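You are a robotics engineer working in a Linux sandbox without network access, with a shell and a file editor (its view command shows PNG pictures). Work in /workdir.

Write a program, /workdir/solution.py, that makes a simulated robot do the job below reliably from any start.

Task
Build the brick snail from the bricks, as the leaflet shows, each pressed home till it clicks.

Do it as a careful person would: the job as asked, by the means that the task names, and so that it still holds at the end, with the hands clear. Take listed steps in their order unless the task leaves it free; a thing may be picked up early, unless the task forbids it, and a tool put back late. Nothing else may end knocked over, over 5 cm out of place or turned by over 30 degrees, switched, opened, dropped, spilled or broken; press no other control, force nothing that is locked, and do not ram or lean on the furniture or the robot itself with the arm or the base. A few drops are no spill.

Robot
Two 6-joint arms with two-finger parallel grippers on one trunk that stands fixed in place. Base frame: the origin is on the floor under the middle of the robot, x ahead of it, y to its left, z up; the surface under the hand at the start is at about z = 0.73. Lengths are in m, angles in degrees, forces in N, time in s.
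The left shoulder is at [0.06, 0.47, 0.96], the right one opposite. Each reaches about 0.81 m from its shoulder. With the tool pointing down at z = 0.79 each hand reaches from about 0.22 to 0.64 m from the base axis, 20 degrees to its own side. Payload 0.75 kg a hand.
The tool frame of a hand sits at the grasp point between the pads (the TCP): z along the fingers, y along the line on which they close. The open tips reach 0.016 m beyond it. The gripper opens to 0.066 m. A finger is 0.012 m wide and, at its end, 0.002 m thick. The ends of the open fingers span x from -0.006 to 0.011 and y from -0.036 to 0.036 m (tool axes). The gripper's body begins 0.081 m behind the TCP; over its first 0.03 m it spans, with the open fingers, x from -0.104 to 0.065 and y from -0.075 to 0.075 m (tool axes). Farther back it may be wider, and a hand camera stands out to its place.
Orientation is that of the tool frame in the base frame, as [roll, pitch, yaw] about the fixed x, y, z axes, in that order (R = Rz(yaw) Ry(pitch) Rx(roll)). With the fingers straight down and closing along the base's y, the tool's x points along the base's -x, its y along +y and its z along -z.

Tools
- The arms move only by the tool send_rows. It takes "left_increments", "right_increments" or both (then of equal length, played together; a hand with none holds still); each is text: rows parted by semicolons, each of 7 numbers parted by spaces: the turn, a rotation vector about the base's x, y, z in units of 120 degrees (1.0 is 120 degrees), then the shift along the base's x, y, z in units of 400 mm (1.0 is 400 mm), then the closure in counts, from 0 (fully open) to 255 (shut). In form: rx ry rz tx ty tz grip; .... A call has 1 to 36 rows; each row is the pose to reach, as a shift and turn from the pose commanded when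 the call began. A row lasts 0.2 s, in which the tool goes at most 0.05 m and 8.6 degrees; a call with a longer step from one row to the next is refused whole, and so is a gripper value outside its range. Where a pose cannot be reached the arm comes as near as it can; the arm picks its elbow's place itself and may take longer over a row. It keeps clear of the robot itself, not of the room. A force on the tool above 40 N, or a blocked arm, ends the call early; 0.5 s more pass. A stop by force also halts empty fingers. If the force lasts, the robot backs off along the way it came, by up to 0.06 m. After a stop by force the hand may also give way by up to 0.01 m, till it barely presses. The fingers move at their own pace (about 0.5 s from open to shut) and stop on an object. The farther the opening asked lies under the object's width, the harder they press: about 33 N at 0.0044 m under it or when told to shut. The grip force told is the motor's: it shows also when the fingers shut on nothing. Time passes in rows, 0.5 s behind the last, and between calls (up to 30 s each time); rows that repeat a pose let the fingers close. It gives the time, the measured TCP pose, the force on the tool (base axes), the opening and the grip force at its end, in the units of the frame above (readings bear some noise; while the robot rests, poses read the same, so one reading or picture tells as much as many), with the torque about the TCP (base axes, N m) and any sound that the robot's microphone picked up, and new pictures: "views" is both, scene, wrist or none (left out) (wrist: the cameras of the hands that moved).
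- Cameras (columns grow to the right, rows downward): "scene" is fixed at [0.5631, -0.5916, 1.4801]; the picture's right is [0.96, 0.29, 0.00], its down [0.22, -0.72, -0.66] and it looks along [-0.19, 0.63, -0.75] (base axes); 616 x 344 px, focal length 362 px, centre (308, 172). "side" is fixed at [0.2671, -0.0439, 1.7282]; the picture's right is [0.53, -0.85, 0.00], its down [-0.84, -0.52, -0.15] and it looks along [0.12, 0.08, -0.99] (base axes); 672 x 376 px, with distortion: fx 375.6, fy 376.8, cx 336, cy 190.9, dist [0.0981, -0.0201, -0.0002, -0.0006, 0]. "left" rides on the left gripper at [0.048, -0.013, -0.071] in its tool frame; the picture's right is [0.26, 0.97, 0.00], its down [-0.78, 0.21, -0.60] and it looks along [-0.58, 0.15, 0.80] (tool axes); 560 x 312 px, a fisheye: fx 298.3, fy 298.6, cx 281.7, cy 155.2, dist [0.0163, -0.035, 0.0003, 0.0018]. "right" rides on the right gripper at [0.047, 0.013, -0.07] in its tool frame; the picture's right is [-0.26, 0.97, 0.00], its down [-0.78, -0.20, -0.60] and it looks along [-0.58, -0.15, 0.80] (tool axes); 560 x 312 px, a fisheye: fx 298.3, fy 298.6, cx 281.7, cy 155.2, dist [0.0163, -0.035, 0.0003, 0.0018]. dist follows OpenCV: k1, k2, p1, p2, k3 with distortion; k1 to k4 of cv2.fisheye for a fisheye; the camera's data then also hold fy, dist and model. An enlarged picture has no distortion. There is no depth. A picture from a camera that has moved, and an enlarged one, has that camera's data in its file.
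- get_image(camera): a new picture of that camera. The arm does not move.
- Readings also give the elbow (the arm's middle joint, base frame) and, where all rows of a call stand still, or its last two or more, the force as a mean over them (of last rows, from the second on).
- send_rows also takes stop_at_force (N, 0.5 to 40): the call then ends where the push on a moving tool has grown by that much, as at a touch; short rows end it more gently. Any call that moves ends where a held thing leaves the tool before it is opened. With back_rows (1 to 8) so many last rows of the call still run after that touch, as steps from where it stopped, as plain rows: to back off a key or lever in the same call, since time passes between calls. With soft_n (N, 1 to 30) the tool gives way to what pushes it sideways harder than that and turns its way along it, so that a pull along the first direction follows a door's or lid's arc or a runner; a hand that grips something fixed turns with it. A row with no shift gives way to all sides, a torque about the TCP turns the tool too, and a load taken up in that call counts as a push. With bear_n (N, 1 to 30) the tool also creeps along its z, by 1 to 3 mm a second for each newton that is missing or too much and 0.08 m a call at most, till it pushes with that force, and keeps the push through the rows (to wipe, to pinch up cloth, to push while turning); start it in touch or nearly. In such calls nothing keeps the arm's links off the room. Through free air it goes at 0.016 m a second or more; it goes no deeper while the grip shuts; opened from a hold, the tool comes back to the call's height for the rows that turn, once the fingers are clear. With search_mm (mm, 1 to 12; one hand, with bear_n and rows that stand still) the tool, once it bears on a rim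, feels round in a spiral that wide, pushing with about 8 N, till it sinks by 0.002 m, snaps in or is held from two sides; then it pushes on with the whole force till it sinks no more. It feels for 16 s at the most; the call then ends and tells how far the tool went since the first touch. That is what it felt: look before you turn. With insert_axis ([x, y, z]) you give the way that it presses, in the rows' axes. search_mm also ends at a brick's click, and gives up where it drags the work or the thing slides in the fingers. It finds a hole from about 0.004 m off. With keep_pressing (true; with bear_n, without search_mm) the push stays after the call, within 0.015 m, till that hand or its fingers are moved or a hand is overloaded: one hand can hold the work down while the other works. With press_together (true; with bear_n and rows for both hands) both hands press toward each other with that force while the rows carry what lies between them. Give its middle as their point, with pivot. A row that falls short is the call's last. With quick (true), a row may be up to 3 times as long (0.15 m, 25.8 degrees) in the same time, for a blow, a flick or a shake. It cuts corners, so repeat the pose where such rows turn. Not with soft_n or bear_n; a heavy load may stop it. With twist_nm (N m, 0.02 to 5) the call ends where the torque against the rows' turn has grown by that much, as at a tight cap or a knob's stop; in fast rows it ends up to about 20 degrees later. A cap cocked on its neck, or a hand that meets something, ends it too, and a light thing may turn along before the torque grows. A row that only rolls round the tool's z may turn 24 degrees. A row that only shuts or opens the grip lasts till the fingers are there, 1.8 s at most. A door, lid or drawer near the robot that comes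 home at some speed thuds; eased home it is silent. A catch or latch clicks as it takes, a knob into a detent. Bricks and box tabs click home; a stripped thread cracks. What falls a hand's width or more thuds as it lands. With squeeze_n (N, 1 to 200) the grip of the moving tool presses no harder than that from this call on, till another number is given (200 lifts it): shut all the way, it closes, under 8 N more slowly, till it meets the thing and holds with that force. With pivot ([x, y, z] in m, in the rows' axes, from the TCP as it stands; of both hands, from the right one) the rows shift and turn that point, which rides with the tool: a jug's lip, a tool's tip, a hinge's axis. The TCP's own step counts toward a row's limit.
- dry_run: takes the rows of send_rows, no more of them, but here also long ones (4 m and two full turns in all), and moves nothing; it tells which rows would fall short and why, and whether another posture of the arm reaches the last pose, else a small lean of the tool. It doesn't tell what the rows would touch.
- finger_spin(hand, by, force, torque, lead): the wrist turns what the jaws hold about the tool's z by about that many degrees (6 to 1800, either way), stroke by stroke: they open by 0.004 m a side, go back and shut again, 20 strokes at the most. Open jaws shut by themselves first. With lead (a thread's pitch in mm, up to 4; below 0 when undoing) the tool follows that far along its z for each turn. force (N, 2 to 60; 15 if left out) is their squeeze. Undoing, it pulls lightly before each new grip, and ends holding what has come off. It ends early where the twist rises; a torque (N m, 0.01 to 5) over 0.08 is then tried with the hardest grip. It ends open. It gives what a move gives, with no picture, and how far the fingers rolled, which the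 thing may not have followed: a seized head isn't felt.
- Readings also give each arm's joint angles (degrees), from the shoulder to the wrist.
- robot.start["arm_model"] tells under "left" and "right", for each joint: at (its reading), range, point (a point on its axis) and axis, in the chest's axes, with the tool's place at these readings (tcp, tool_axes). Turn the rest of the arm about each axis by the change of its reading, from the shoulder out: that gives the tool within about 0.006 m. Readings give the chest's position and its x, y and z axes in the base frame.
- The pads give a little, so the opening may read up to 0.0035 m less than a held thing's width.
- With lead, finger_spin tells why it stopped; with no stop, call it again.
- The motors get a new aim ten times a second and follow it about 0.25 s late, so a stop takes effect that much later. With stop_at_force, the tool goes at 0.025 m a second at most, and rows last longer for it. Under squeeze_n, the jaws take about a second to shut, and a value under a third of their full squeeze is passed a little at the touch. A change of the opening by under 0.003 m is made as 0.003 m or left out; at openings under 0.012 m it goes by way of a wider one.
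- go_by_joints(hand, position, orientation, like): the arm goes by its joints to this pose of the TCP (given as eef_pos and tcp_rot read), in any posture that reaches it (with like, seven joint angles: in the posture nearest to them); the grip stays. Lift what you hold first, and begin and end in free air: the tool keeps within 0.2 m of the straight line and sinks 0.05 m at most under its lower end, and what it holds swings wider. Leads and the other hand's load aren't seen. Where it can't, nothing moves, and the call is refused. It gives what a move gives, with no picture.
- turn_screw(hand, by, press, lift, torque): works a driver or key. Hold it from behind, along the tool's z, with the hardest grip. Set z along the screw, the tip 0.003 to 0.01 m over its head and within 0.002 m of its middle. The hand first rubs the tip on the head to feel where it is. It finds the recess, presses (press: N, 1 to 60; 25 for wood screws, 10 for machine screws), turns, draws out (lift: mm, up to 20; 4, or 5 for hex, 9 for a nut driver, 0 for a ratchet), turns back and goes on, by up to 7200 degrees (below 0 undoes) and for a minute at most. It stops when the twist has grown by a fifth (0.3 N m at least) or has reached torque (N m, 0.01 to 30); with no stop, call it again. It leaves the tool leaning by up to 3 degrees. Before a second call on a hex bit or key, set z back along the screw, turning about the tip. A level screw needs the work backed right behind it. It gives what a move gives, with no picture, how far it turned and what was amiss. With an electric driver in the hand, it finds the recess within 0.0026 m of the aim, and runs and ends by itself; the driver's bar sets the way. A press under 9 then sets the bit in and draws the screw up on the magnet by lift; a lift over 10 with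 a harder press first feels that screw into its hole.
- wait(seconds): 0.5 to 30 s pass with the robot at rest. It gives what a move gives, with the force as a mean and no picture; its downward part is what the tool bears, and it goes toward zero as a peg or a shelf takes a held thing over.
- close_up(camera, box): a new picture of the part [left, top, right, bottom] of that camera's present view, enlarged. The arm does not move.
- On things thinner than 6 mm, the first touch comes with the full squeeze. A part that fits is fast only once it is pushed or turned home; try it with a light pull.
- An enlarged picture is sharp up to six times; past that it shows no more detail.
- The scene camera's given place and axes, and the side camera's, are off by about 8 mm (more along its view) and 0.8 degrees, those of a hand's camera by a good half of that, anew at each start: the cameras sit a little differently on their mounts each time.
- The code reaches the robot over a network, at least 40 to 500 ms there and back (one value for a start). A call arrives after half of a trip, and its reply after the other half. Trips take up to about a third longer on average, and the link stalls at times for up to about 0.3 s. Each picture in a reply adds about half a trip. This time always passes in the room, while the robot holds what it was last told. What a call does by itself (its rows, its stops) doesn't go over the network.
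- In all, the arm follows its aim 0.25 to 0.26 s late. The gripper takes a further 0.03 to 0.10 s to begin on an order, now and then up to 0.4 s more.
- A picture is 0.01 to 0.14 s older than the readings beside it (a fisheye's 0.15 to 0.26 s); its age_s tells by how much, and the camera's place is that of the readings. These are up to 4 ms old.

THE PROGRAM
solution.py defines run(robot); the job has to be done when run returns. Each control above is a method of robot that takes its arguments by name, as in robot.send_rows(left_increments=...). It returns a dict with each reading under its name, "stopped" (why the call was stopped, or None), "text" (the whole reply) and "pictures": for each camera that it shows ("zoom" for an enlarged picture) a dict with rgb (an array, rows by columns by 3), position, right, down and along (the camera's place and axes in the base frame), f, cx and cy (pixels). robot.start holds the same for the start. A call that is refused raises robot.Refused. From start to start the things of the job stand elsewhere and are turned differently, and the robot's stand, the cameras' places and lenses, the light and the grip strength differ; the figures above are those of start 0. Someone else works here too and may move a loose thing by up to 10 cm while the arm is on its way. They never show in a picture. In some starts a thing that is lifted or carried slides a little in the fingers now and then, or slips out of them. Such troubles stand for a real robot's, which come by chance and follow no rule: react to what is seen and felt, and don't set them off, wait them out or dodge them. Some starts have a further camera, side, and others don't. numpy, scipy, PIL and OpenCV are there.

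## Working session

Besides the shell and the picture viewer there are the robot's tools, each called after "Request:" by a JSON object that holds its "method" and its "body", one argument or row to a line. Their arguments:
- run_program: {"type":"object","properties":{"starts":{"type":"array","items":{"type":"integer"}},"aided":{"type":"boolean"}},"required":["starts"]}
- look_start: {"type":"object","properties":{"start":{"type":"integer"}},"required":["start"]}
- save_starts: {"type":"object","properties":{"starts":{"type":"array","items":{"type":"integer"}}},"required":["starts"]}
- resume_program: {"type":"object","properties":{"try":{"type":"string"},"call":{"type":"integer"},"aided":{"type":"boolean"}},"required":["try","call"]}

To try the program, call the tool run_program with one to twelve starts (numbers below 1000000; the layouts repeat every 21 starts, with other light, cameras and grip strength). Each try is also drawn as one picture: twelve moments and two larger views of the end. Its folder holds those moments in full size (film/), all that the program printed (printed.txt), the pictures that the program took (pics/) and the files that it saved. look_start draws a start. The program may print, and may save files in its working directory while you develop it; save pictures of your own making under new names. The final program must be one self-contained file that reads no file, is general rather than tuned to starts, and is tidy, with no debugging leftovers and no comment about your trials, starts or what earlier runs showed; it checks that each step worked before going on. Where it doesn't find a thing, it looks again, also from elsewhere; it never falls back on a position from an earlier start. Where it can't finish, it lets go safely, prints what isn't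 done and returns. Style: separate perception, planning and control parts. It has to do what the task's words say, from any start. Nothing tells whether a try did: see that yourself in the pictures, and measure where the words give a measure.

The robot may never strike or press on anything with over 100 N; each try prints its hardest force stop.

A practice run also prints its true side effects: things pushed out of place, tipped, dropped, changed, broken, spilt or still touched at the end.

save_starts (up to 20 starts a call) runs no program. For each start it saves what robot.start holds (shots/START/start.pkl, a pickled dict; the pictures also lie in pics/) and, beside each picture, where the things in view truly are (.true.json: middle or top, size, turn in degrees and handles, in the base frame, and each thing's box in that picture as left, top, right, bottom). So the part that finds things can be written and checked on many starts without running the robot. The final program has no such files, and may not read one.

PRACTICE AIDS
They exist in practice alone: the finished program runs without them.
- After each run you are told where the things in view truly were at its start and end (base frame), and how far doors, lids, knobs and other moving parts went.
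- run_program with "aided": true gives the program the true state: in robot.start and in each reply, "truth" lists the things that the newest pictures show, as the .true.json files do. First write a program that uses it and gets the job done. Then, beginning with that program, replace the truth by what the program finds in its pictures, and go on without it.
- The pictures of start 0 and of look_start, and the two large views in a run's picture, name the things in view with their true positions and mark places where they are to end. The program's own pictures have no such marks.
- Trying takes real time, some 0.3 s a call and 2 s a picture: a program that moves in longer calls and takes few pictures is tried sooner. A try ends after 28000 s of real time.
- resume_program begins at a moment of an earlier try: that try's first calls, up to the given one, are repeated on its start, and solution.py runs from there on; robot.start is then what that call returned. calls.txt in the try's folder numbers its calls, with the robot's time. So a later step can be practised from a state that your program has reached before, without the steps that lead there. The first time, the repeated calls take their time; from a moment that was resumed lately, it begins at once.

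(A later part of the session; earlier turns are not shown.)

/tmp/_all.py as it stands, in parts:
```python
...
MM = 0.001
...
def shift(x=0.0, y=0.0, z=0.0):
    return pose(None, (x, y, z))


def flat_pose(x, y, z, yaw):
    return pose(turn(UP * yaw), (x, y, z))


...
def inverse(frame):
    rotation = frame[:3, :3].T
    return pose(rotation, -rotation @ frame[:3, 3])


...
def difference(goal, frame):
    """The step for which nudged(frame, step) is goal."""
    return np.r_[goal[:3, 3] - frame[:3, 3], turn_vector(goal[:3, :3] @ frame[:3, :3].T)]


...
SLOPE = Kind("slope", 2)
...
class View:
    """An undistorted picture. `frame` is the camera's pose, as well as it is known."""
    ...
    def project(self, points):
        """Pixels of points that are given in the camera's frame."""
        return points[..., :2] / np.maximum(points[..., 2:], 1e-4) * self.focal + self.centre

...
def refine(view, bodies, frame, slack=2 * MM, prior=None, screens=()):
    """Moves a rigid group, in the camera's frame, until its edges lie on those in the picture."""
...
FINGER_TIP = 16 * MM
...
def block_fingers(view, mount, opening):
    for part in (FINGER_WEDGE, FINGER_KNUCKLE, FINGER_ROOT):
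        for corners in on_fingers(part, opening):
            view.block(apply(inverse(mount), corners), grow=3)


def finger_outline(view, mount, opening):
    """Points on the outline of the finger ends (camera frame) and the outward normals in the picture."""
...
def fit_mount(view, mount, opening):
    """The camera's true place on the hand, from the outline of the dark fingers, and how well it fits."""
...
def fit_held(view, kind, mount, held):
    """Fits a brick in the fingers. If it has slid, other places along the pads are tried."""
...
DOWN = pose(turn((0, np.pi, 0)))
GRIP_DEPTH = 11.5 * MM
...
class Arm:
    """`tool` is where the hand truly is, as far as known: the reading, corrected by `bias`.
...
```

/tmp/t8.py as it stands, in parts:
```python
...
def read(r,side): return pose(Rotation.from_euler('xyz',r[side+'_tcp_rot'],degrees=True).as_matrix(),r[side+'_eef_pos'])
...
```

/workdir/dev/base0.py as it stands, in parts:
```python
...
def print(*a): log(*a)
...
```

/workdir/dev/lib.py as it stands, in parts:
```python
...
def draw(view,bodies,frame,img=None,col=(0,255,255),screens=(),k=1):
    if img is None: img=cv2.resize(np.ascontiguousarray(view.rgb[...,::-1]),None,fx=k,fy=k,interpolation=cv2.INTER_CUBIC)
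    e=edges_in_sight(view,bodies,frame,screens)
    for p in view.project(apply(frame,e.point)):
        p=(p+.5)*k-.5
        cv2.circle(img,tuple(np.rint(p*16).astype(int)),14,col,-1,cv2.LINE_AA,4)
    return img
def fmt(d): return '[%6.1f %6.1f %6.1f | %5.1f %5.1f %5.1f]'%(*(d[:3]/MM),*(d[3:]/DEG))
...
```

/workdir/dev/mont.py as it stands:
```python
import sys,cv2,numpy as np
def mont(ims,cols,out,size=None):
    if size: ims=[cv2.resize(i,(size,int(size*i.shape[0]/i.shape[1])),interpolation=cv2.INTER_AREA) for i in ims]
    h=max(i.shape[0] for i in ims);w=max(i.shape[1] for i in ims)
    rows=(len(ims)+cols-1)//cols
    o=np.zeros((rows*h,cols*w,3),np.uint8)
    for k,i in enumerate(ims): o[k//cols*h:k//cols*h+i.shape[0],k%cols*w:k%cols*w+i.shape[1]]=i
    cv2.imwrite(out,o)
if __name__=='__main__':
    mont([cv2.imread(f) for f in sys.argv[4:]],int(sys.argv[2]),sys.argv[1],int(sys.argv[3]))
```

```bash
cd /workdir; d=$(ls -d runs/* | tail -1); echo $d; wc -l $d/log.txt; head -120 $d/log.txt
```

```text
runs/017_start8
1161 runs/017_start8/log.txt
      go [   1.5   -1.2   -0.3 | -0.1  -0.1   0.1] t 4 w 0.066 
      go [  -3.1   -6.0   -1.6 |  0.2   0.3  -0.4] t 7 w 0.066 
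      go [   0.9    3.6    0.0 |  0.2  -0.3   0.0] t 9 w 0.066 
      go [  -1.5    3.6   -0.2 |  0.0   0.2   0.2] t 12 w 0.066 
===== yellow 2x4 brick
SITE [ 0.06 -0.47  0.96] [   0.0    0.0    0.0 |  0.0   0.0   0.0]
      go [  -1.2   -6.0   -4.8 | -0.1   1.0  -0.4] t 16 w 0.066 
      go [   1.2    0.6    1.5 |  0.3  -0.4   0.5] t 19 w 0.066 
  mount 0.2296311030221208
    sight slope 2 rise 0 0.79 0.89 n158 [   2.1    4.2   -0.5 |  0.7  -0.5   0.3]
      pic 1 locate
PICK yellow 2x4 brick [ 0.259 -0.186] 0.06 0.0476
      go [   4.3    1.8    3.5 |  0.4  -0.0  -0.2] t 22 w 0.048 
    sight brick 4 rise 0 0.74 0.89 n361 [  -2.3   -0.2   -0.2 | -0.0   0.4   0.0]
      pic 2 locate
      go [  -1.7   -3.5   -1.2 | -0.3   0.1   0.2] t 24 w 0.048 
    sight brick 4 rise 0 0.76 0.92 n394 [  -0.1    0.7   -0.1 |  0.1   0.4   0.2]
      pic 3 locate
      go [  -2.5   -3.3   -2.6 | -0.4   0.2   0.0] t 25 w 0.048 
      go [   1.5    3.4    1.7 |  0.3  -0.1   0.2] t 26 w 0.048 
      go [   2.8    3.5    1.8 |  0.6  -0.6  -0.2] t 27 w 0.048 
      go [  -0.5   -0.7   -3.9 | -0.2   0.2   0.1] t 28 w 0.048 
      go [  -1.4   -2.7   -2.8 | -0.7   0.5   0.0] t 30 w 0.048 
      go [   0.1    0.5    0.2 |  0.2  -0.1  -0.1] t 30 w 0.048 
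    shut 0.0304 33.0
      go [   1.1    1.2    1.0 |  0.5  -0.5  -0.0] t 33 w 0.0304 
    held 0.76 n333 [  -0.6    0.2   -1.2 | -0.3  -0.1  -0.0]
      go [  -0.6   -3.9    0.5 | -0.5   0.3  -0.2] t 36 w 0.0304 
    held 0.77 n333 [   0.1   -0.1   -0.1 |  0.2   0.1   0.0]
    sight plate 12 rise 0 0.75 0.89 n635 [   0.2    0.7    0.4 | -0.5  -0.2  -0.8]
      pic 4 site
      go [  -0.8   -0.2   -2.3 | -0.1   0.5   0.0] t 37 w 0.0304 
    held 0.75 n333 [   0.1    0.0   -0.0 | -0.1   0.0  -0.0]
    sight plate 12 rise 0 0.76 0.90 n723 [  -0.5    0.1   -0.3 |  0.0   0.0  -0.2]
      pic 5 site
    REL [   2.3   -0.5    4.9 | -0.0   0.2   0.0]
      go [   3.2    2.0    0.7 | -0.0  -0.2   0.2] t 41 w 0.0304 
    held 0.75 n333 [   0.0   -0.0   -0.0 |  0.0  -0.0   0.0]
    sight plate 12 rise 0 0.76 0.90 n708 [  -0.1   -0.3    0.4 | -0.0   0.1  -0.0]
      pic 6 site
    REL [  -1.7    0.3    4.3 | -0.3  -0.2   0.3]
      go [  -0.5    1.7    0.4 |  0.2  -0.4   0.2] t 45 w 0.0304 
    held 0.76 n334 [  -0.1    0.0   -0.0 | -0.1  -0.2   0.0]
    sight plate 12 rise 0 0.75 0.89 n706 [   0.1    0.6    0.1 | -0.1   0.1  -0.0]
      pic 7 site
    REL [  -2.5    0.0    4.2 |  0.1  -0.1  -0.5]
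      go [  -0.1   -1.3    0.4 | -0.2   0.1  -0.0] t 49 w 0.0304 
    held 0.75 n334 [  -0.0    0.0   -0.0 | -0.0  -0.0  -0.0]
    sight plate 12 rise 0 0.75 0.90 n714 [   0.7    0.6    0.1 |  0.0  -0.1   0.1]
      pic 8 site
    REL [   0.6    0.7    4.3 | -0.0  -0.1   0.1]
      SOUND heard: click
      push 30 [7.7, 5.2, 29.8] z 762.0 w 0.0304
    held 0.78 n332 [  -0.3   -0.1   -0.8 |  0.3  -0.7   0.0]
    sight plate 12 rise 0 0.77 0.91 n775 [  -3.8   -1.9   -0.2 |  0.1   0.0  -0.0]
      pic 9 site
    REL [   0.0    0.0    0.1 |  0.1  -0.3   0.1]
      push 0 [1.9, 1.8, -1.4] z 762.4 w 0.0304
  SET yellow 2x4 brick attempts 4 clicked True
      go [  -0.2   -0.8   -0.9 | -0.0  -0.1  -0.1] t 58 w 0.0394 
===== yellow 2x4 brick
PICK yellow 2x4 brick [ 0.533 -0.301] 0.18 0.0476
      go [  -2.2   -1.4   -0.6 |  0.4   0.2  -0.2] t 66 w 0.0474 
    sight brick 4 rise 0 0.82 0.94 n361 [   2.4   -6.0   -0.4 | -0.6  -0.9  -0.7]
      pic 10 locate
      go [   0.9   -0.5    1.9 |  0.1   0.2  -0.3] t 68 w 0.0474 
    sight brick 4 rise 0 0.78 0.91 n394 [  -0.2   -0.3   -0.6 | -0.3  -0.0   0.0]
      pic 11 locate
      go [   0.2   -0.1    0.1 | -0.0  -0.4   0.1] t 69 w 0.0474 
    shut 0.0304 33.0
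      go [  -0.3   -0.3   -2.4 | -0.0   0.1   0.0] t 72 w 0.0304 
    held 0.76 n334 [   0.2    0.2   -2.3 | -0.3  -0.1   0.1]
      go [  -0.2    1.7    9.1 |  0.6  -0.3  -0.2] t 78 w 0.0304 
    held 0.77 n333 [   0.1    0.1   -0.2 |  0.0   0.0  -0.0]
    sight plate 12 rise 0 0.85 0.88 n499 [  -5.3    2.7    1.1 |  0.5   0.6  -0.3]
      pic 12 site
      go [   0.1    1.5   -5.9 | -0.4   0.2   0.3] t 80 w 0.0304 
    held 0.78 n333 [  -0.1   -0.1    0.0 |  0.2  -0.1   0.0]
    sight plate 12 rise 0 0.79 0.87 n504 [   0.2   -0.2   -0.3 | -0.0  -0.0   0.0]
      pic 13 site
    REL [   4.6    2.5    4.4 | -0.0  -0.2   0.6]
      go [  -2.0   -2.3   -4.9 | -0.4   0.5   0.3] t 84 w 0.0304 
    held 0.79 n333 [   0.0   -0.0   -0.1 |  0.0   0.0   0.0]
    sight plate 12 rise 0 0.79 0.87 n554 [  -0.0    0.0    0.5 |  0.0   0.1  -0.0]
      pic 14 site
    REL [  -4.7   -2.1    4.2 |  0.2   0.2  -0.6]
      go [   0.2   -2.6   -2.2 | -0.3   0.4  -0.3] t 87 w 0.0304 
    held 0.79 n333 [   0.0    0.0   -0.0 | -0.0   0.0   0.0]
    sight plate 12 rise 0 0.81 0.88 n537 [  -0.7   -5.4   -0.2 | -0.0  -0.0  -0.4]
      pic 15 site
    REL [   1.3    0.0    4.0 | -0.1  -0.1  -0.1]
      go [   0.0    0.3    2.6 | -0.1  -0.2   0.1] t 91 w 0.0304 
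    held 0.78 n333 [   0.0   -0.0   -0.0 | -0.0   0.0   0.0]
    sight plate 12 rise 0 0.80 0.87 n521 [   0.6   -0.5   -0.0 | -0.1   0.0  -0.0]
      pic 16 site
    REL [   0.7   -0.8    4.3 | -0.0  -0.3  -0.4]
      go [  -2.1    0.2   -3.5 | -0.1   0.3  -0.3] t 95 w 0.0304 
    held 0.78 n333 [  -0.0   -0.0    0.0 |  0.0  -0.0  -0.0]
    sight plate 12 rise 0 0.78 0.89 n531 [   0.5   -0.2    0.3 |  0.0  -0.0  -0.0]
      pic 17 site
    REL [   1.5   -1.4    3.9 |  0.0  -0.2  -0.1]
      go [   0.1    0.2    0.8 |  0.3   0.0  -0.0] t 99 w 0.0304 
    held 0.79 n333 [   0.0    0.0    0.0 | -0.0   0.1   0.0]
    sight plate 12 rise 0 0.81 0.88 n510 [  -0.8    0.5   -0.1 |  0.0   0.0  -0.0]
      pic 18 site
    REL [  -0.7   -0.5    3.2 | -0.2  -0.1  -0.1]
      SOUND heard: click
      push 30 [4.1, 3.4, 29.5] z 761.2 w 0.0304
    held 0.75 n332 [  -0.1    0.0   -0.0 | -0.2  -0.3   0.0]
    sight plate 12 rise 0 0.79 0.89 n553 [  -0.9   -2.3   -0.5 |  0.1  -0.1  -0.1]
      pic 19 site
    REL [   0.1    0.0   -0.1 |  0.1  -0.2  -0.0]
      push 0 [-0.1, 0.8, -1.1] z 761.8 w 0.0304
  SET yellow 2x4 brick attempts 6 clicked True
      go [   0.9    0.8    0.6 |  0.1  -0.0   0.0] t 108 w 0.0394 
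===== yellow 2x2 slope
PICK yellow 2x2 slope [ 0.252 -0.399] 0.07 0.0476
      go [   1.7    0.7    4.2 |  0.2  -0.5   0.0] t 112 w 0.0474 
    sight slope 2 rise 0 0.78 0.93 n137 [  -0.5    3.1   -1.3 | -0.1   0.4   0.5]
      pic 20 locate
```

```bash
cd /workdir; d=runs/017_start8; grep -nE "=====|SET|TOP|RELAY|PICK|STOPPED|SOUND|  to |mount" $d/log.txt | cut -c1-200
```

```text
5:===== yellow 2x4 brick
9:  mount 0.2296311030221208
12:PICK yellow 2x4 brick [ 0.259 -0.186] 0.06 0.0476
52:      SOUND heard: click
59:  SET yellow 2x4 brick attempts 4 clicked True
61:===== yellow 2x4 brick
62:PICK yellow 2x4 brick [ 0.533 -0.301] 0.18 0.0476
107:      SOUND heard: click
114:  SET yellow 2x4 brick attempts 6 clicked True
116:===== yellow 2x2 slope
117:PICK yellow 2x2 slope [ 0.252 -0.399] 0.07 0.0476
153:      SOUND heard: click
160:  SET yellow 2x2 slope attempts 3 clicked True
162:===== red 2x3 brick
166:  mount 0.47648073682915865
169:RELAY red 2x3 brick [0.41  0.117] left 0.02 0.0636 lean [-0. -0.]
183:  to [ 0.32  -0.015]
189:PICK red 2x3 brick [ 0.319 -0.017] 0.00 0.0476
249:      SOUND heard: click
256:  SET red 2x3 brick attempts 6 clicked True
258:===== white 2x3 brick
259:PICK white 2x3 brick [ 0.37 -0.43] 0.09 0.0476
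281:      SOUND heard: click
288:  SET white 2x3 brick attempts 1 clicked True
290:===== yellow 2x2 brick
291:RELAY yellow 2x2 brick [ 0.528 -0.066] right 0.98 0.0476 lean [-0.    -0.342]
307:  to [ 0.515 -0.195]
312:PICK yellow 2x2 brick [ 0.517 -0.194] 0.00 0.0476
334:      SOUND heard: click
341:  SET yellow 2x2 brick attempts 1 clicked True
343:===== blue 2x4 brick
344:PICK blue 2x4 brick [ 0.293 -0.289] 0.15 0.0476
379:      SOUND heard: click
386:  SET blue 2x4 brick attempts 4 clicked True
388:===== white 2x2 brick
389:PICK white 2x2 brick [ 0.323 -0.214] 0.04 0.0476
419:      SOUND heard: click
426:  SET white 2x2 brick attempts 3 clicked True
428:===== red 2x2 slope
429:PICK red 2x2 slope [ 0.24  -0.022] 0.05 0.0476
439:SETBACK the fingers do not get down to the red 2x2 slope
445:PICK red 2x2 slope [ 0.246 -0.026] 0.05 0.0476
487:  SET red 2x2 slope attempts 3 clicked False
493:      STOPPED stopped in row 3 (right hand): the force on the tool passed its limit at 41 N (the readings are from after the stop); the commanded pose is now the measured one
495:      STOPPED stopped in row 8 (right hand): the force on the tool passed its limit at 40 N (the readings are from after the stop); the commanded pose is now the measured one
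499:  TOP False
500:===== white 2x2 brick
501:RELAY white 2x2 brick [ 0.544 -0.009] right 1.60 0.0476 lean [0.  0.5]
517:  to [ 0.365 -0.03 ]
522:PICK white 2x2 brick [ 0.369 -0.027] 0.01 0.0476
565:      SOUND heard: click
572:  SET white 2x2 brick attempts 4 clicked True
574:===== red 2x2 slope
575:PICK red 2x2 slope [ 0.289 -0.09 ] 0.10 0.0476
625:      SOUND heard: click
632:  SET red 2x2 slope attempts 5 clicked True
634:===== yellow 2x3 brick
637:RELAY yellow 2x3 brick [0.614 0.107] left 1.62 0.0636 lean [-0.  -0.5]
650:  to [ 0.35 -0.03]
656:PICK yellow 2x3 brick [ 0.351 -0.031] 0.04 0.0476
679:      SOUND heard: click
686:  SET yellow 2x3 brick attempts 1 clicked True
688:===== black round
689:PICK black round [0.272 0.055] 0.17 0.0316
742:      SOUND heard: pop, pop
749:SETBACK the plate is not where it was seen
760:PICK black round [0.278 0.012] 0.00 0.0316
944:SETBACK the black round does not find its studs
955:PICK black round [0.278 0.016] 0.00 0.0316
1151:SETBACK the black round does not find its studs
```

View /workdir/runs/017_start8/film.png

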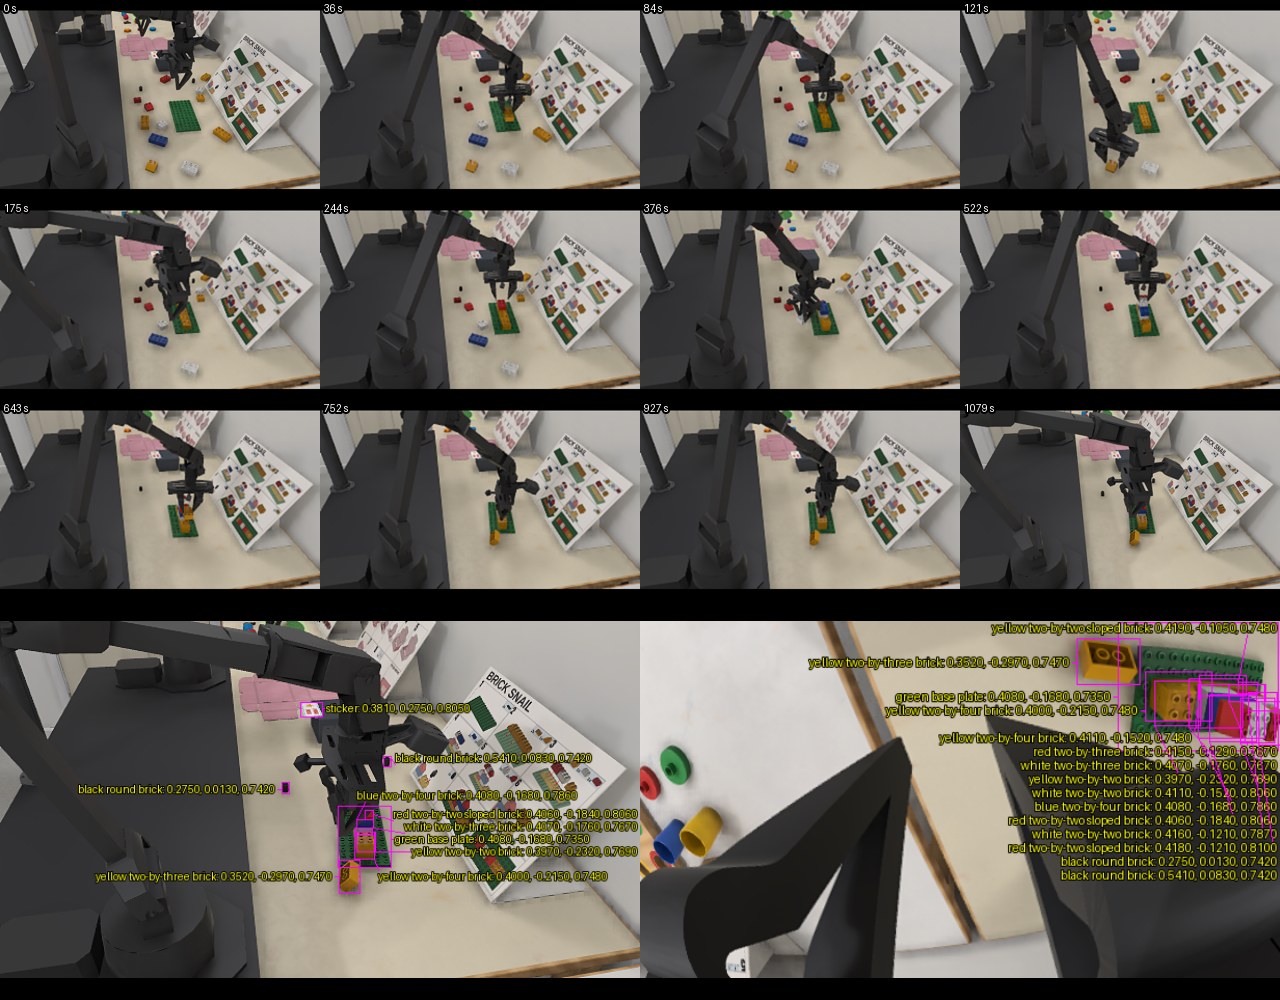

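```bash
cd /workdir
d=runs/017_start8; sed -n 429,440p $d/log.txt | cut -c1-160; echo ...; sed -n 470,499p $d/log.txt | cut -c1-160; echo ...; sed -n 689,749p $d/log.txt | grep -v pic | cut -c1-160
```

```text
PICK red 2x2 slope [ 0.24  -0.022] 0.05 0.0476
      go [  -0.4    1.6    3.3 |  0.5  -0.3   0.1] t 402 w 0.0474 
    sight slope 2 rise 0 0.75 0.88 n163 [   3.9   -0.4   -1.8 |  0.0  -0.1   0.6]
      pic 69 locate
      go [   0.3   -0.7   -0.6 | -0.1  -0.0  -0.1] t 404 w 0.0474 
    sight slope 2 rise 0 0.68 0.64 n147 [  -0.2   -0.2    0.9 |  0.3   0.1   0.1]
      pic 70 locate
      go [   0.4   -0.8    5.4 | -0.5   0.1  -0.2] t 405 w 0.0474 
      go [   0.6   -0.3    4.8 | -0.3  -0.0  -0.1] t 406 w 0.0474 
      go [   0.6   -0.4    4.6 | -0.3   0.1  -0.1] t 407 w 0.0474 
SETBACK the fingers do not get down to the red 2x2 slope
      go [  -6.0   -9.4   -2.2 | -0.4   0.5  -0.2] t 410 w 0.0554 
...
    REL [   1.1   -1.1    2.4 |  0.1  -0.1  -0.1]
      go [   0.2   -0.5   -3.9 | -0.3   0.2   0.3] t 448 w 0.0305 
    held 0.70 n123 [  -0.0    0.1   -0.1 | -0.2  -0.2   0.1]
    sight plate 12 rise 0 0.83 0.86 n599 [   0.6   -3.1    4.6 |  2.3  -0.3  -0.4]
      pic 75 site
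    REL [  -3.9    1.6   -2.4 |  0.5   0.6  -0.6]
      go [  -0.7   -0.2   -0.0 |  0.0   0.1  -0.4] t 452 w 0.0305 
    held 0.70 n122 [  -0.1   -0.2    0.3 |  0.3   0.2  -0.1]
    sight plate 12 rise 0 0.81 0.85 n743 [   0.0   -2.8   -4.1 | -2.2   0.3  -0.0]
      pic 76 site
    REL [  -0.9   -0.6    2.5 | -0.1  -0.0   0.1]
      push 30 [3.6, 5.7, 31.2] z 826.2 w 0.0304
    held 0.73 n122 [  -0.2    0.2   -0.9 | -0.8  -0.4  -0.3]
    sight plate 12 rise 0 0.82 0.85 n589 [  -0.2   -0.1   -0.8 |  0.0   0.1   0.1]
      pic 77 site
    REL [  -0.3   -1.2    3.3 |  0.3  -0.5   0.3]
      push 0 [0.4, 1.2, 1.3] z 826.9 w 0.0304
  SET red 2x2 slope attempts 3 clicked False
      go [   0.6    0.2   -2.6 |  0.0   0.0   0.0] t 462 w 0.0394 
      go [   0.6   -0.7    1.8 |  0.0  -0.1   0.1] t 464 w 0.0144 
      go [   0.9   -0.9    0.1 |  0.0   0.1  -0.3] t 465 w 0.0144 
      go [   0.6   -0.4    4.0 |  0.1  -0.1  -0.2] t 466 w 0.0145 touch
      push 22 [6.8, 6.3, 29.0] z 838.2 w 0.0145
      STOPPED stopped in row 3 (right hand): the force on the tool passed its limit at 41 N (the readings are from after the stop); the commanded pose is now th
      push 30 [-4.0, -3.6, -0.4] z 838.8 w 0.0144
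      STOPPED stopped in row 8 (right hand): the force on the tool passed its limit at 40 N (the readings are from after the stop); the commanded pose is now th
      push 36 [-2.8, -2.3, 0.0] z 838.7 w 0.0144
      push 0 [2.4, 2.2, -2.2] z 838.9 w 0.0144
      go [   1.6    0.9    3.3 |  0.5  -0.5  -0.4] t 474 w 0.0144 
  TOP False
...
PICK black round [0.272 0.055] 0.17 0.0316
      go [   0.7    0.6    3.0 |  0.2  -0.1   0.1] t 659 w 0.0314 
    sight round 1 rise 0 0.66 0.64 n77 [   0.0    5.2   -1.6 |  0.2   0.3   0.6]
      go [  -0.1   -0.9   -2.8 | -0.5   0.0  -0.2] t 661 w 0.0314 
    sight round 1 rise 0 0.58 0.61 n76 [   0.8    0.4   -0.0 |  0.1   0.4   1.2]
      go [  -0.0    0.3    0.1 | -0.2   0.2   0.0] t 662 w 0.0314 
      go [   2.1   -0.2   -0.2 |  0.4  -0.1   0.1] t 663 w 0.0314 
      go [   0.1   -0.5   -2.8 |  0.1   0.0   0.0] t 664 w 0.0314 
      go [  -0.3   -1.4   -2.1 | -0.3   0.0   0.0] t 665 w 0.0314 
    shut 0.0144 32.5
      go [  -0.3   -1.2   -0.2 | -0.2   0.2   0.0] t 668 w 0.0144 
    held 0.65 n49 [   0.3   -0.1    0.5 | -0.4   0.6   0.1]
      go [   2.9    2.0    3.1 |  0.1  -0.6  -0.1] t 672 w 0.0144 
    held 0.61 n49 [   0.2    0.0   -0.4 |  0.2  -0.1   0.0]
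    sight plate 12 rise 0 0.75 0.84 n1436 [   3.9   -4.1    0.8 |  0.3  -0.7   0.2]
      go [  -3.2   -0.1   -1.4 | -0.1   0.3  -0.6] t 675 w 0.0144 
    held 0.63 n49 [   0.0   -0.0   -0.1 |  0.1  -0.1   0.0]
    sight plate 12 rise 0 0.73 0.81 n955 [  -0.2   -0.2   -0.1 |  0.1  -0.0   0.0]
    REL [   1.4    0.5    3.4 |  0.0  -0.3   0.1]
      go [  -0.7   -0.5    0.6 |  0.1   0.2   0.4] t 679 w 0.0144 
    held 0.62 n49 [   0.0    0.0   -0.0 | -0.1   0.0   0.0]
    sight plate 12 rise 0 0.73 0.81 n976 [  -0.3    0.4    0.7 | -0.0   0.1   0.0]
    REL [  -0.6    1.0    2.2 |  0.2   0.2  -0.4]
      go [  -0.1   -0.9    0.2 |  0.2  -0.3   0.0] t 683 w 0.0144 
    held 0.63 n49 [   0.1    0.1   -0.0 | -0.2   0.2   0.0]
    sight plate 12 rise 0 0.72 0.82 n985 [   0.5   -0.1   -0.0 |  0.1  -0.1   0.1]
    REL [   1.7   -0.7    2.7 | -0.0  -0.4  -0.0]
      go [   0.4   -0.1   -0.7 | -0.1   0.2   0.1] t 686 w 0.0144 
    held 0.59 n49 [   0.0    0.0   -0.1 |  0.1  -0.1   0.0]
    sight plate 12 rise 0 0.73 0.81 n975 [  -0.0    0.0   -0.1 |  0.0   0.0  -0.1]
    REL [   1.5    1.7    3.1 |  0.3  -0.3   0.0]
      go [  -0.5   -2.1    1.6 | -0.1   0.0  -0.3] t 691 w 0.0144 
    held 0.64 n49 [  -0.1   -0.0    0.1 | -0.0   0.2   0.0]
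    sight plate 12 rise 0 0.72 0.81 n983 [  -0.2   -0.0   -0.1 | -0.0  -0.0   0.1]
    REL [   0.2   -1.3    2.8 |  0.0   0.0  -0.1]
      go [   0.3   -1.3    1.6 | -0.3   0.1  -0.1] t 695 w 0.0144 
    held 0.63 n49 [   0.0   -0.0   -0.1 |  0.1  -0.2   0.0]
    sight plate 12 rise 0 0.73 0.81 n991 [   0.6   -0.0   -0.2 | -0.0  -0.0   0.0]
    REL [   0.6   -1.3    3.1 | -0.1   0.1   0.1]
      go [  -1.1   -1.0    1.2 |  0.1   0.0  -0.1] t 699 w 0.0144 
    held 0.63 n49 [  -0.0   -0.0   -0.0 |  0.0   0.0   0.0]
    sight plate 12 rise 0 0.73 0.82 n983 [   0.0   -0.3    0.6 | -0.0   0.0  -0.0]
    REL [  -0.2    0.8    2.5 | -0.1   0.0  -0.1]
      SOUND heard: pop, pop
      push 30 [-0.4, -0.8, 2.3] z 796.4 w 0.0144
    held 0.64 n50 [  -0.5    0.1   -1.4 | -1.0  -0.3   0.0]
    sight plate 12 rise 0 0.41 0.46 n499 [  -3.5    4.4   -0.4 |  0.1  -0.3  -3.8]
    sight plate 12 rise 0.006 0.40 0.46 n495 [  -3.5    4.3   -1.0 | -0.3   0.1  -3.9]
    sight plate 12 rise -0.006 0.31 0.35 n629 [  -6.1  -11.2   -0.5 |  0.2  -0.6  -3.8]
SETBACK the plate is not where it was seen
```

```bash
cd /workdir; d=runs/017_start8; awk '/=====/{n=$0} /REL /{l2=l1; l1=$0} /SET /{print n; print l2; print l1}' $d/log.txt | cut -c1-70; python3 dev/mont.py /tmp/m.png 3 560 $d/v070* $d/v074* $d/v075* $d/v077* $(ls $d/v1*site* | sed -n '3p;9p'); ls $d/v1*site* | sed -n '3p;9p'; sed -n 455,470p $d/log.txt | cut -c1-120
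```

```text
===== yellow 2x4 brick
    REL [   0.6    0.7    4.3 | -0.0  -0.1   0.1]
    REL [   0.0    0.0    0.1 |  0.1  -0.3   0.1]
===== yellow 2x4 brick
    REL [  -0.7   -0.5    3.2 | -0.2  -0.1  -0.1]
    REL [   0.1    0.0   -0.1 |  0.1  -0.2  -0.0]
===== yellow 2x2 slope
    REL [  -0.8   -0.3    2.8 | -0.2   0.2   0.2]
    REL [  -0.0   -0.1    0.0 | -0.3   0.0   0.1]
===== red 2x3 brick
    REL [  -0.3   -0.6    3.9 | -0.3  -0.4  -0.1]
    REL [   0.1    0.0   -0.0 |  0.2  -0.3  -0.0]
===== white 2x3 brick
    REL [  -0.3   -0.3    4.3 |  0.0  -0.2   0.1]
    REL [   0.1    0.0   -0.1 |  0.1  -0.4   0.0]
===== yellow 2x2 brick
    REL [   0.3   -0.2    3.3 |  0.1  -0.1  -0.1]
    REL [   0.0    0.1    0.1 | -0.0  -0.0   0.1]
===== blue 2x4 brick
    REL [   0.5    0.9    5.1 |  0.1  -0.1   0.0]
    REL [  -0.1    0.1   -0.1 | -0.1   0.2  -0.0]
===== white 2x2 brick
    REL [   0.5   -0.4    4.2 |  0.2  -0.0  -0.1]
    REL [  -0.0    0.5   -0.4 |  0.9   0.2   0.0]
===== red 2x2 slope
    REL [  -0.9   -0.6    2.5 | -0.1  -0.0   0.1]
    REL [  -0.3   -1.2    3.3 |  0.3  -0.5   0.3]
===== white 2x2 brick
    REL [  -0.1    0.7    3.4 |  0.2  -0.2  -0.0]
    REL [  -0.1    0.2   -0.4 |  0.4   0.3  -0.0]
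===== red 2x2 slope
    REL [  -0.1   -0.6    3.9 | -0.1  -0.2   0.2]
    REL [  -0.2   -0.0    0.1 | -0.1   0.7   0.1]
===== yellow 2x3 brick
    REL [  -0.5   -0.5    3.5 | -0.4   0.1   0.1]
    REL [  -0.1    0.1   -0.1 |  0.1  -0.9   0.2]
runs/017_start8/v105_site.jpg
runs/017_start8/v113_site.jpg
      go [  -0.6   -1.2   -0.6 | -0.2  -0.1  -0.2] t 433 w 0.0474 
      go [  -0.2    0.9    2.7 | -0.1   0.1   0.6] t 434 w 0.0474 
      go [   0.1    1.6    2.8 |  0.1   0.1   0.9] t 436 w 0.0474 
      go [   0.1    1.6    2.7 |  0.1   0.1   0.9] t 436 w 0.0474 
    shut 0.0305 33.2
      go [   2.4    1.7   -0.0 |  0.0   0.0  -0.3] t 439 w 0.0305 
    held 0.71 n122 [  -0.4    0.2   -0.5 | -0.3  -0.1   0.8]
      go [   1.5    2.1   16.9 |  1.5  -1.2  -0.3] t 442 w 0.0305 
    held 0.76 n123 [  -0.1   -0.1    0.2 |  0.2   0.2   0.0]
    sight plate 12 rise 0 0.80 0.85 n889 [  -2.7    1.8    2.1 | -0.2   0.3  -0.3]
      pic 73 site
      go [  -0.6    1.8   -6.1 | -0.5   0.5  -0.1] t 444 w 0.0305 
    held 0.71 n122 [   0.1   -0.1   -0.1 |  0.2   0.2   0.0]
    sight plate 12 rise 0 0.82 0.85 n625 [  -0.7    0.0   -1.2 |  0.1   0.0  -0.0]
      pic 74 site
    REL [   1.1   -1.1    2.4 |  0.1  -0.1  -0.1]
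```

View /tmp/m.png

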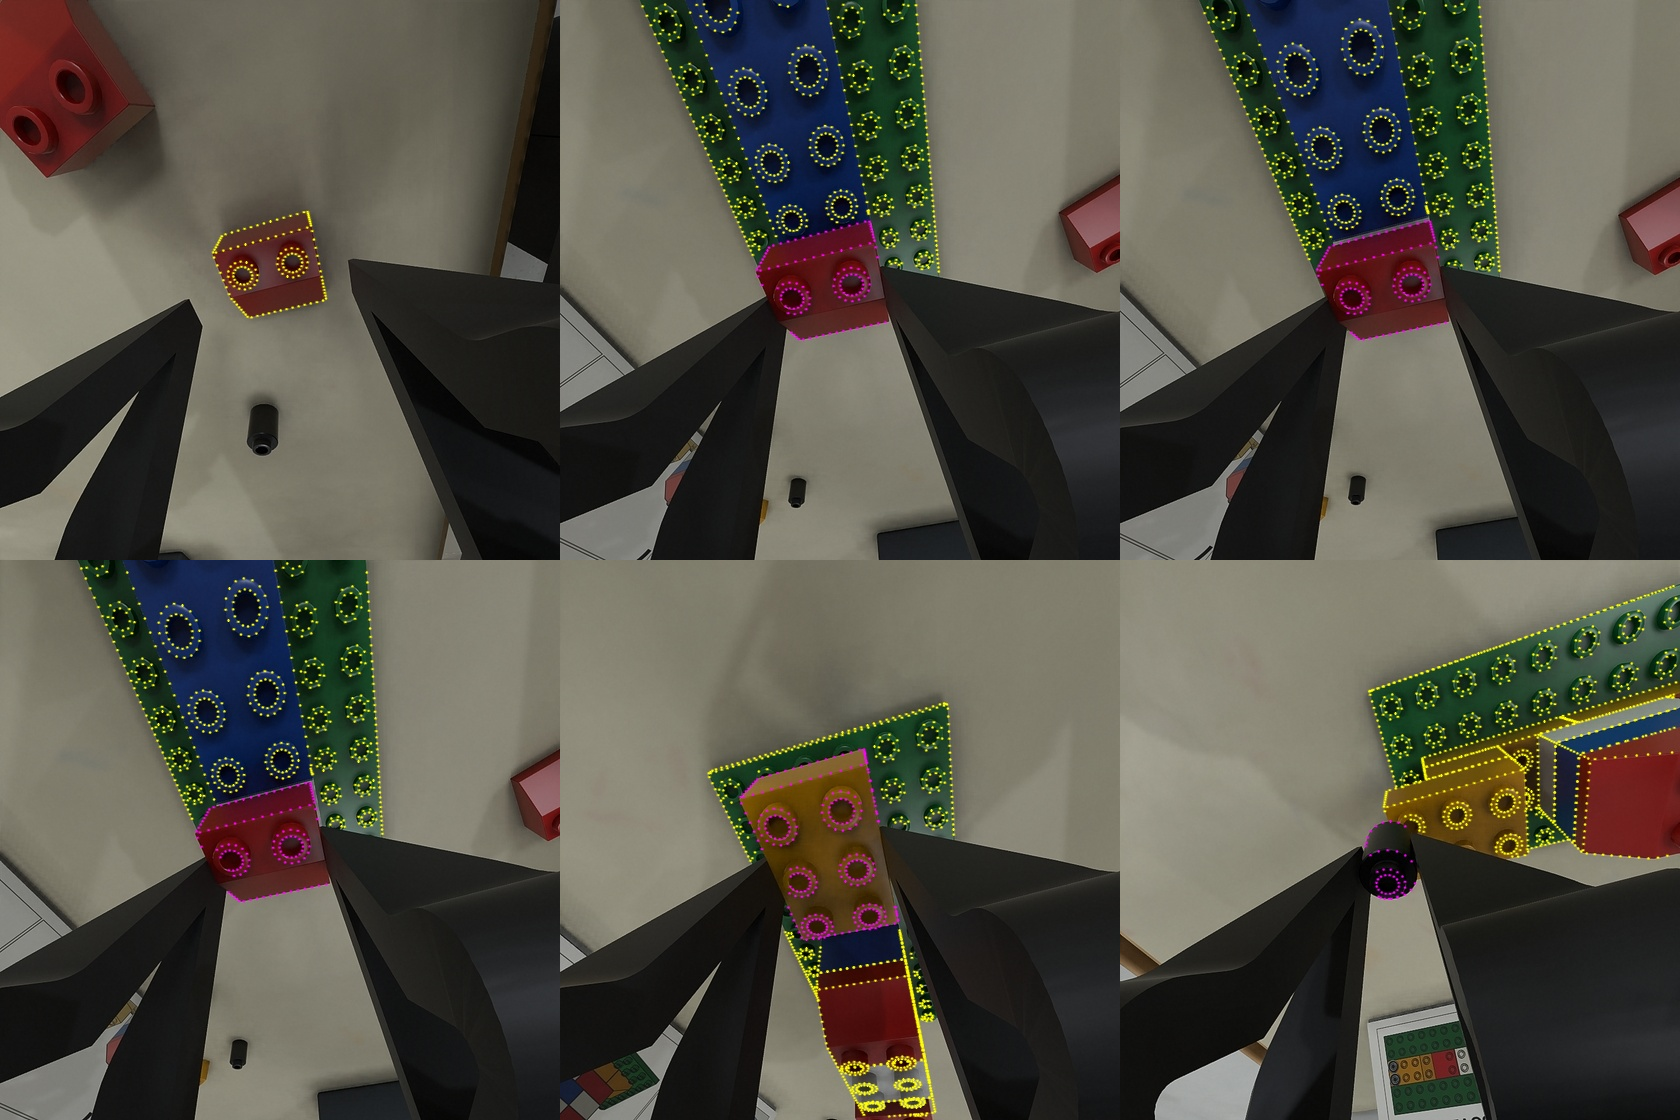

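```bash
cd /workdir; d=runs/017_start8; ls $d/pics | head -8; ls $d/pics | wc -l; grep -n "" $d/calls.txt | sed -n '2,4p' | cut -c1-200; grep -E " (442|444|448|452|45[5-9])(\.[0-9]+)? s" $d/calls.txt | cut -c1-160; sed -n 1,3p $d/calls.txt | cut -c1-300
```

```text
000_left.json
000_left.png
000_right.json
000_right.png
000_scene.json
000_scene.png
000_side.json
000_side.png
450
2:2 6.7 s send_rows
3:3 8.9 s send_rows
4:4 12.0 s send_rows
316 442.1 s send_rows
317 442.2 s close_up
318 444.3 s send_rows
319 444.4 s close_up
321 448.2 s send_rows
322 448.3 s close_up
324 452.1 s send_rows
325 452.2 s close_up
327 456.6 s send_rows
328 456.8 s close_up
329 459.3 s send_rows
1 3.6 s send_rows
2 6.7 s send_rows
3 8.9 s send_rows
```

```bash
cd /workdir; ls runs/017_start8/pics | sed -n '9,14p;150,170p' | tr '\n' ' '; cat runs/017_start8/pics/$(ls runs/017_start8/pics | grep zoom.json | head -1)
```

```text
007_side.json 007_side.png 011_zoom.json 011_zoom.png 012_zoom.json 012_zoom.png 285_zoom.png 288_zoom.json 288_zoom.png 291_zoom.json 291_zoom.png 295_zoom.json 295_zoom.png 298_zoom.json 298_zoom.png 304_zoom.json 304_zoom.png 306_zoom.json 306_zoom.png 311_zoom.json 311_zoom.png 313_zoom.json 313_zoom.png 315_zoom.json 315_zoom.png 318_zoom.json 318_zoom.png {"position": [0.2539, -0.1241, 0.9019], "right": [-0.7, 0.7141, -0.0021], "down": [0.5673, 0.5578, 0.6058], "along": [0.4338, 0.4229, -0.7956], "f": 309.1, "cx": 283.4, "cy": 346.9, "age_s": 0.213}
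```

```bash
cd /workdir; cat > /tmp/a.py <<'E'
exec(open('/workdir/dev/lib.py').read())
d='runs/017_start8/pics/'
def load(n):
    j=json.load(open(d+'%03d_zoom.json'%n));j['rgb']=cv2.imread(d+'%03d_zoom.png'%n)[...,::-1];return View(j)
st=pickle.load(open('shots/8/start.pkl','rb'))
class R: start=st
arm=Arm(R,'right');m0=arm.mount
v=load(11);m,s=fit_mount(v,m0,.066);print(s,(m-m0)[:3,3]*1e3)
for n in(12,315,318,320):
    v=load(n);m2,s=fit_mount(v,m0,.0476 if n==12 else .0305);print(n,s,(m2-m0)[:3,3]*1e3)
ims=[]
for n in (315,318,320,323,326,329):
    v=load(n);block_fingers(v,m,.0305)
    outs=[]
    for yaw in (0,np.pi):
        h=inverse(shift(-3*MM)@flat_pose(0,0,GRIP_DEPTH+2*MM,yaw)@shift(z=FINGER_TIP)@DOWN)
        f=fit_held(v,SLOPE,m,h);outs.append((f.score,f,h))
    _,f,h=max(outs,key=lambda a:a[0])
    for k in range(3):
        f=refine(v,SLOPE.alone,f.pose,.7*MM)
    C=np.linalg.inv(f.information);A=np.kron(np.eye(2),m[:3,:3]);C=A@C@A.T
    print(n,'%.2f'%f.score,fmt(difference(m@f.pose,h)),'sd',fmt(np.sqrt(np.diag(C))))
    ims.append(draw(v,SLOPE.alone,f.pose,k=4)[200*4:360*4,180*4:350*4])
mont(ims[1:],3,'/tmp/m.png',520)
E
python3 /tmp/a.py
```

```text
0.2296311030221208 [-8.552  1.556  5.113]
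12 0.1955633304138063 [-11.002  -6.542  11.341]
315 0.27262584584413924 [-13.87    0.099  19.46 ]
318 0.2759557304028114 [-7.827  0.93  17.611]Traceback (most recent call last):
  File "/tmp/a.py", line 10, in <module>
    v=load(n);m2,s=fit_mount(v,m0,.0476 if n==12 else .0305);print(n,s,(m2-m0)[:3,3]*1e3)
  File "/tmp/a.py", line 4, in load
    j=json.load(open(d+'%03d_zoom.json'%n));j['rgb']=cv2.imread(d+'%03d_zoom.png'%n)[...,::-1];return View(j)
                ~~~~^^^^^^^^^^^^^^^^^^^^^^
FileNotFoundError: [Errno 2] No such file or directory: 'runs/017_start8/pics/320_zoom.json'
```

View /tmp/m.png

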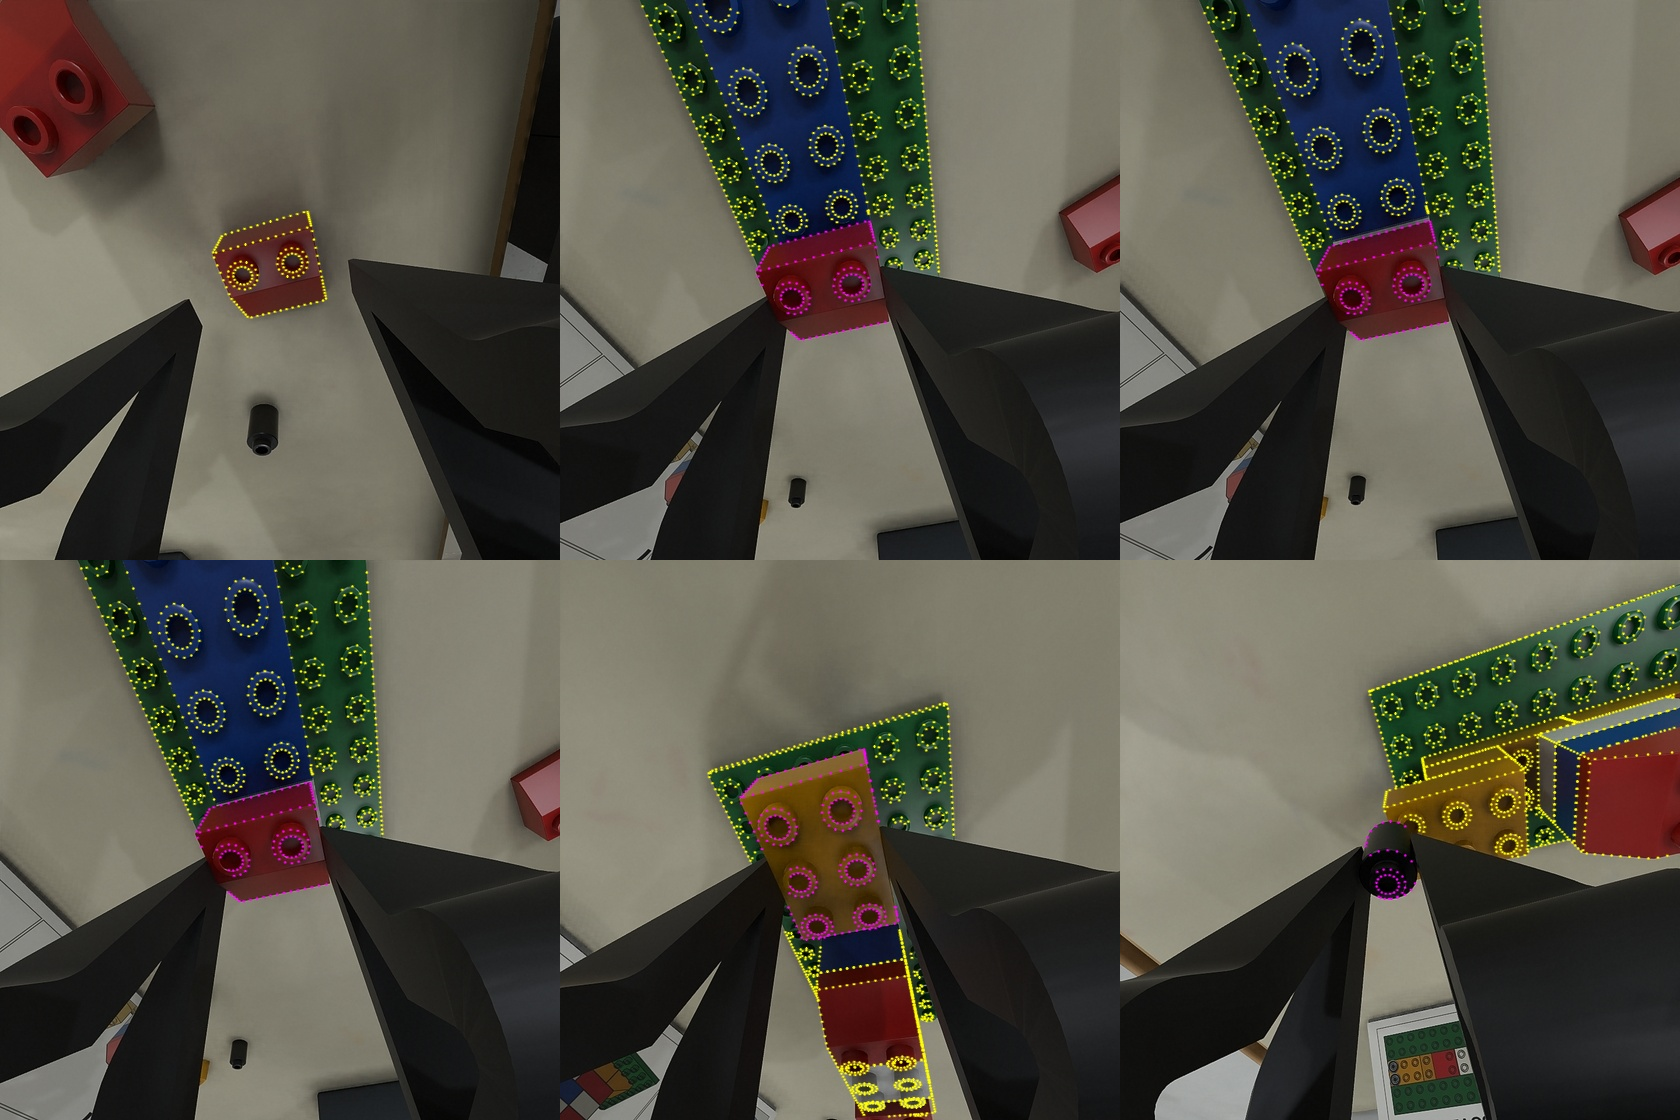

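```bash
cd /workdir; cat > /tmp/a.py <<'E'
exec(open('/workdir/dev/lib.py').read())
d='runs/017_start8/pics/'
def load(n):
    j=json.load(open(d+'%03d_zoom.json'%n));j['rgb']=cv2.imread(d+'%03d_zoom.png'%n)[...,::-1];return View(j)
st=pickle.load(open('shots/8/start.pkl','rb'))
class R: start=st
arm=Arm(R,'right');m0=arm.mount;print(m0)
ims=[]
for n,o in((11,.066),(12,.066),(315,.0305)):
    v=load(n);m2,s=fit_mount(v,m0,o);print(n,s,(m2-m0)[:3,3]*1e3)
    im=np.ascontiguousarray(v.rgb[...,::-1]).copy();im=(255*(im/255.)**.6).astype(np.uint8)
    for mm,c in((m0,(0,0,255)),(m2,(0,255,0))):
        for p in v.project(finger_outline(v,mm,o)[0]): cv2.circle(im,tuple(np.rint(p).astype(int)),1,c,-1)
    ims.append(im)
mont(ims,3,'/tmp/m.png')
E
python3 /tmp/a.py
```

```text
[[-0.257 -0.775 -0.577  0.048]
 [ 0.966 -0.207 -0.153  0.013]
 [-0.001 -0.597  0.802 -0.071]
 [ 0.     0.     0.     1.   ]]
11 0.2296311030221208 [-8.552  1.556  5.113]
12 0.23088452505127016 [-8.427  1.435  4.992]
315 0.27262584584413924 [-13.87    0.099  19.46 ]
```

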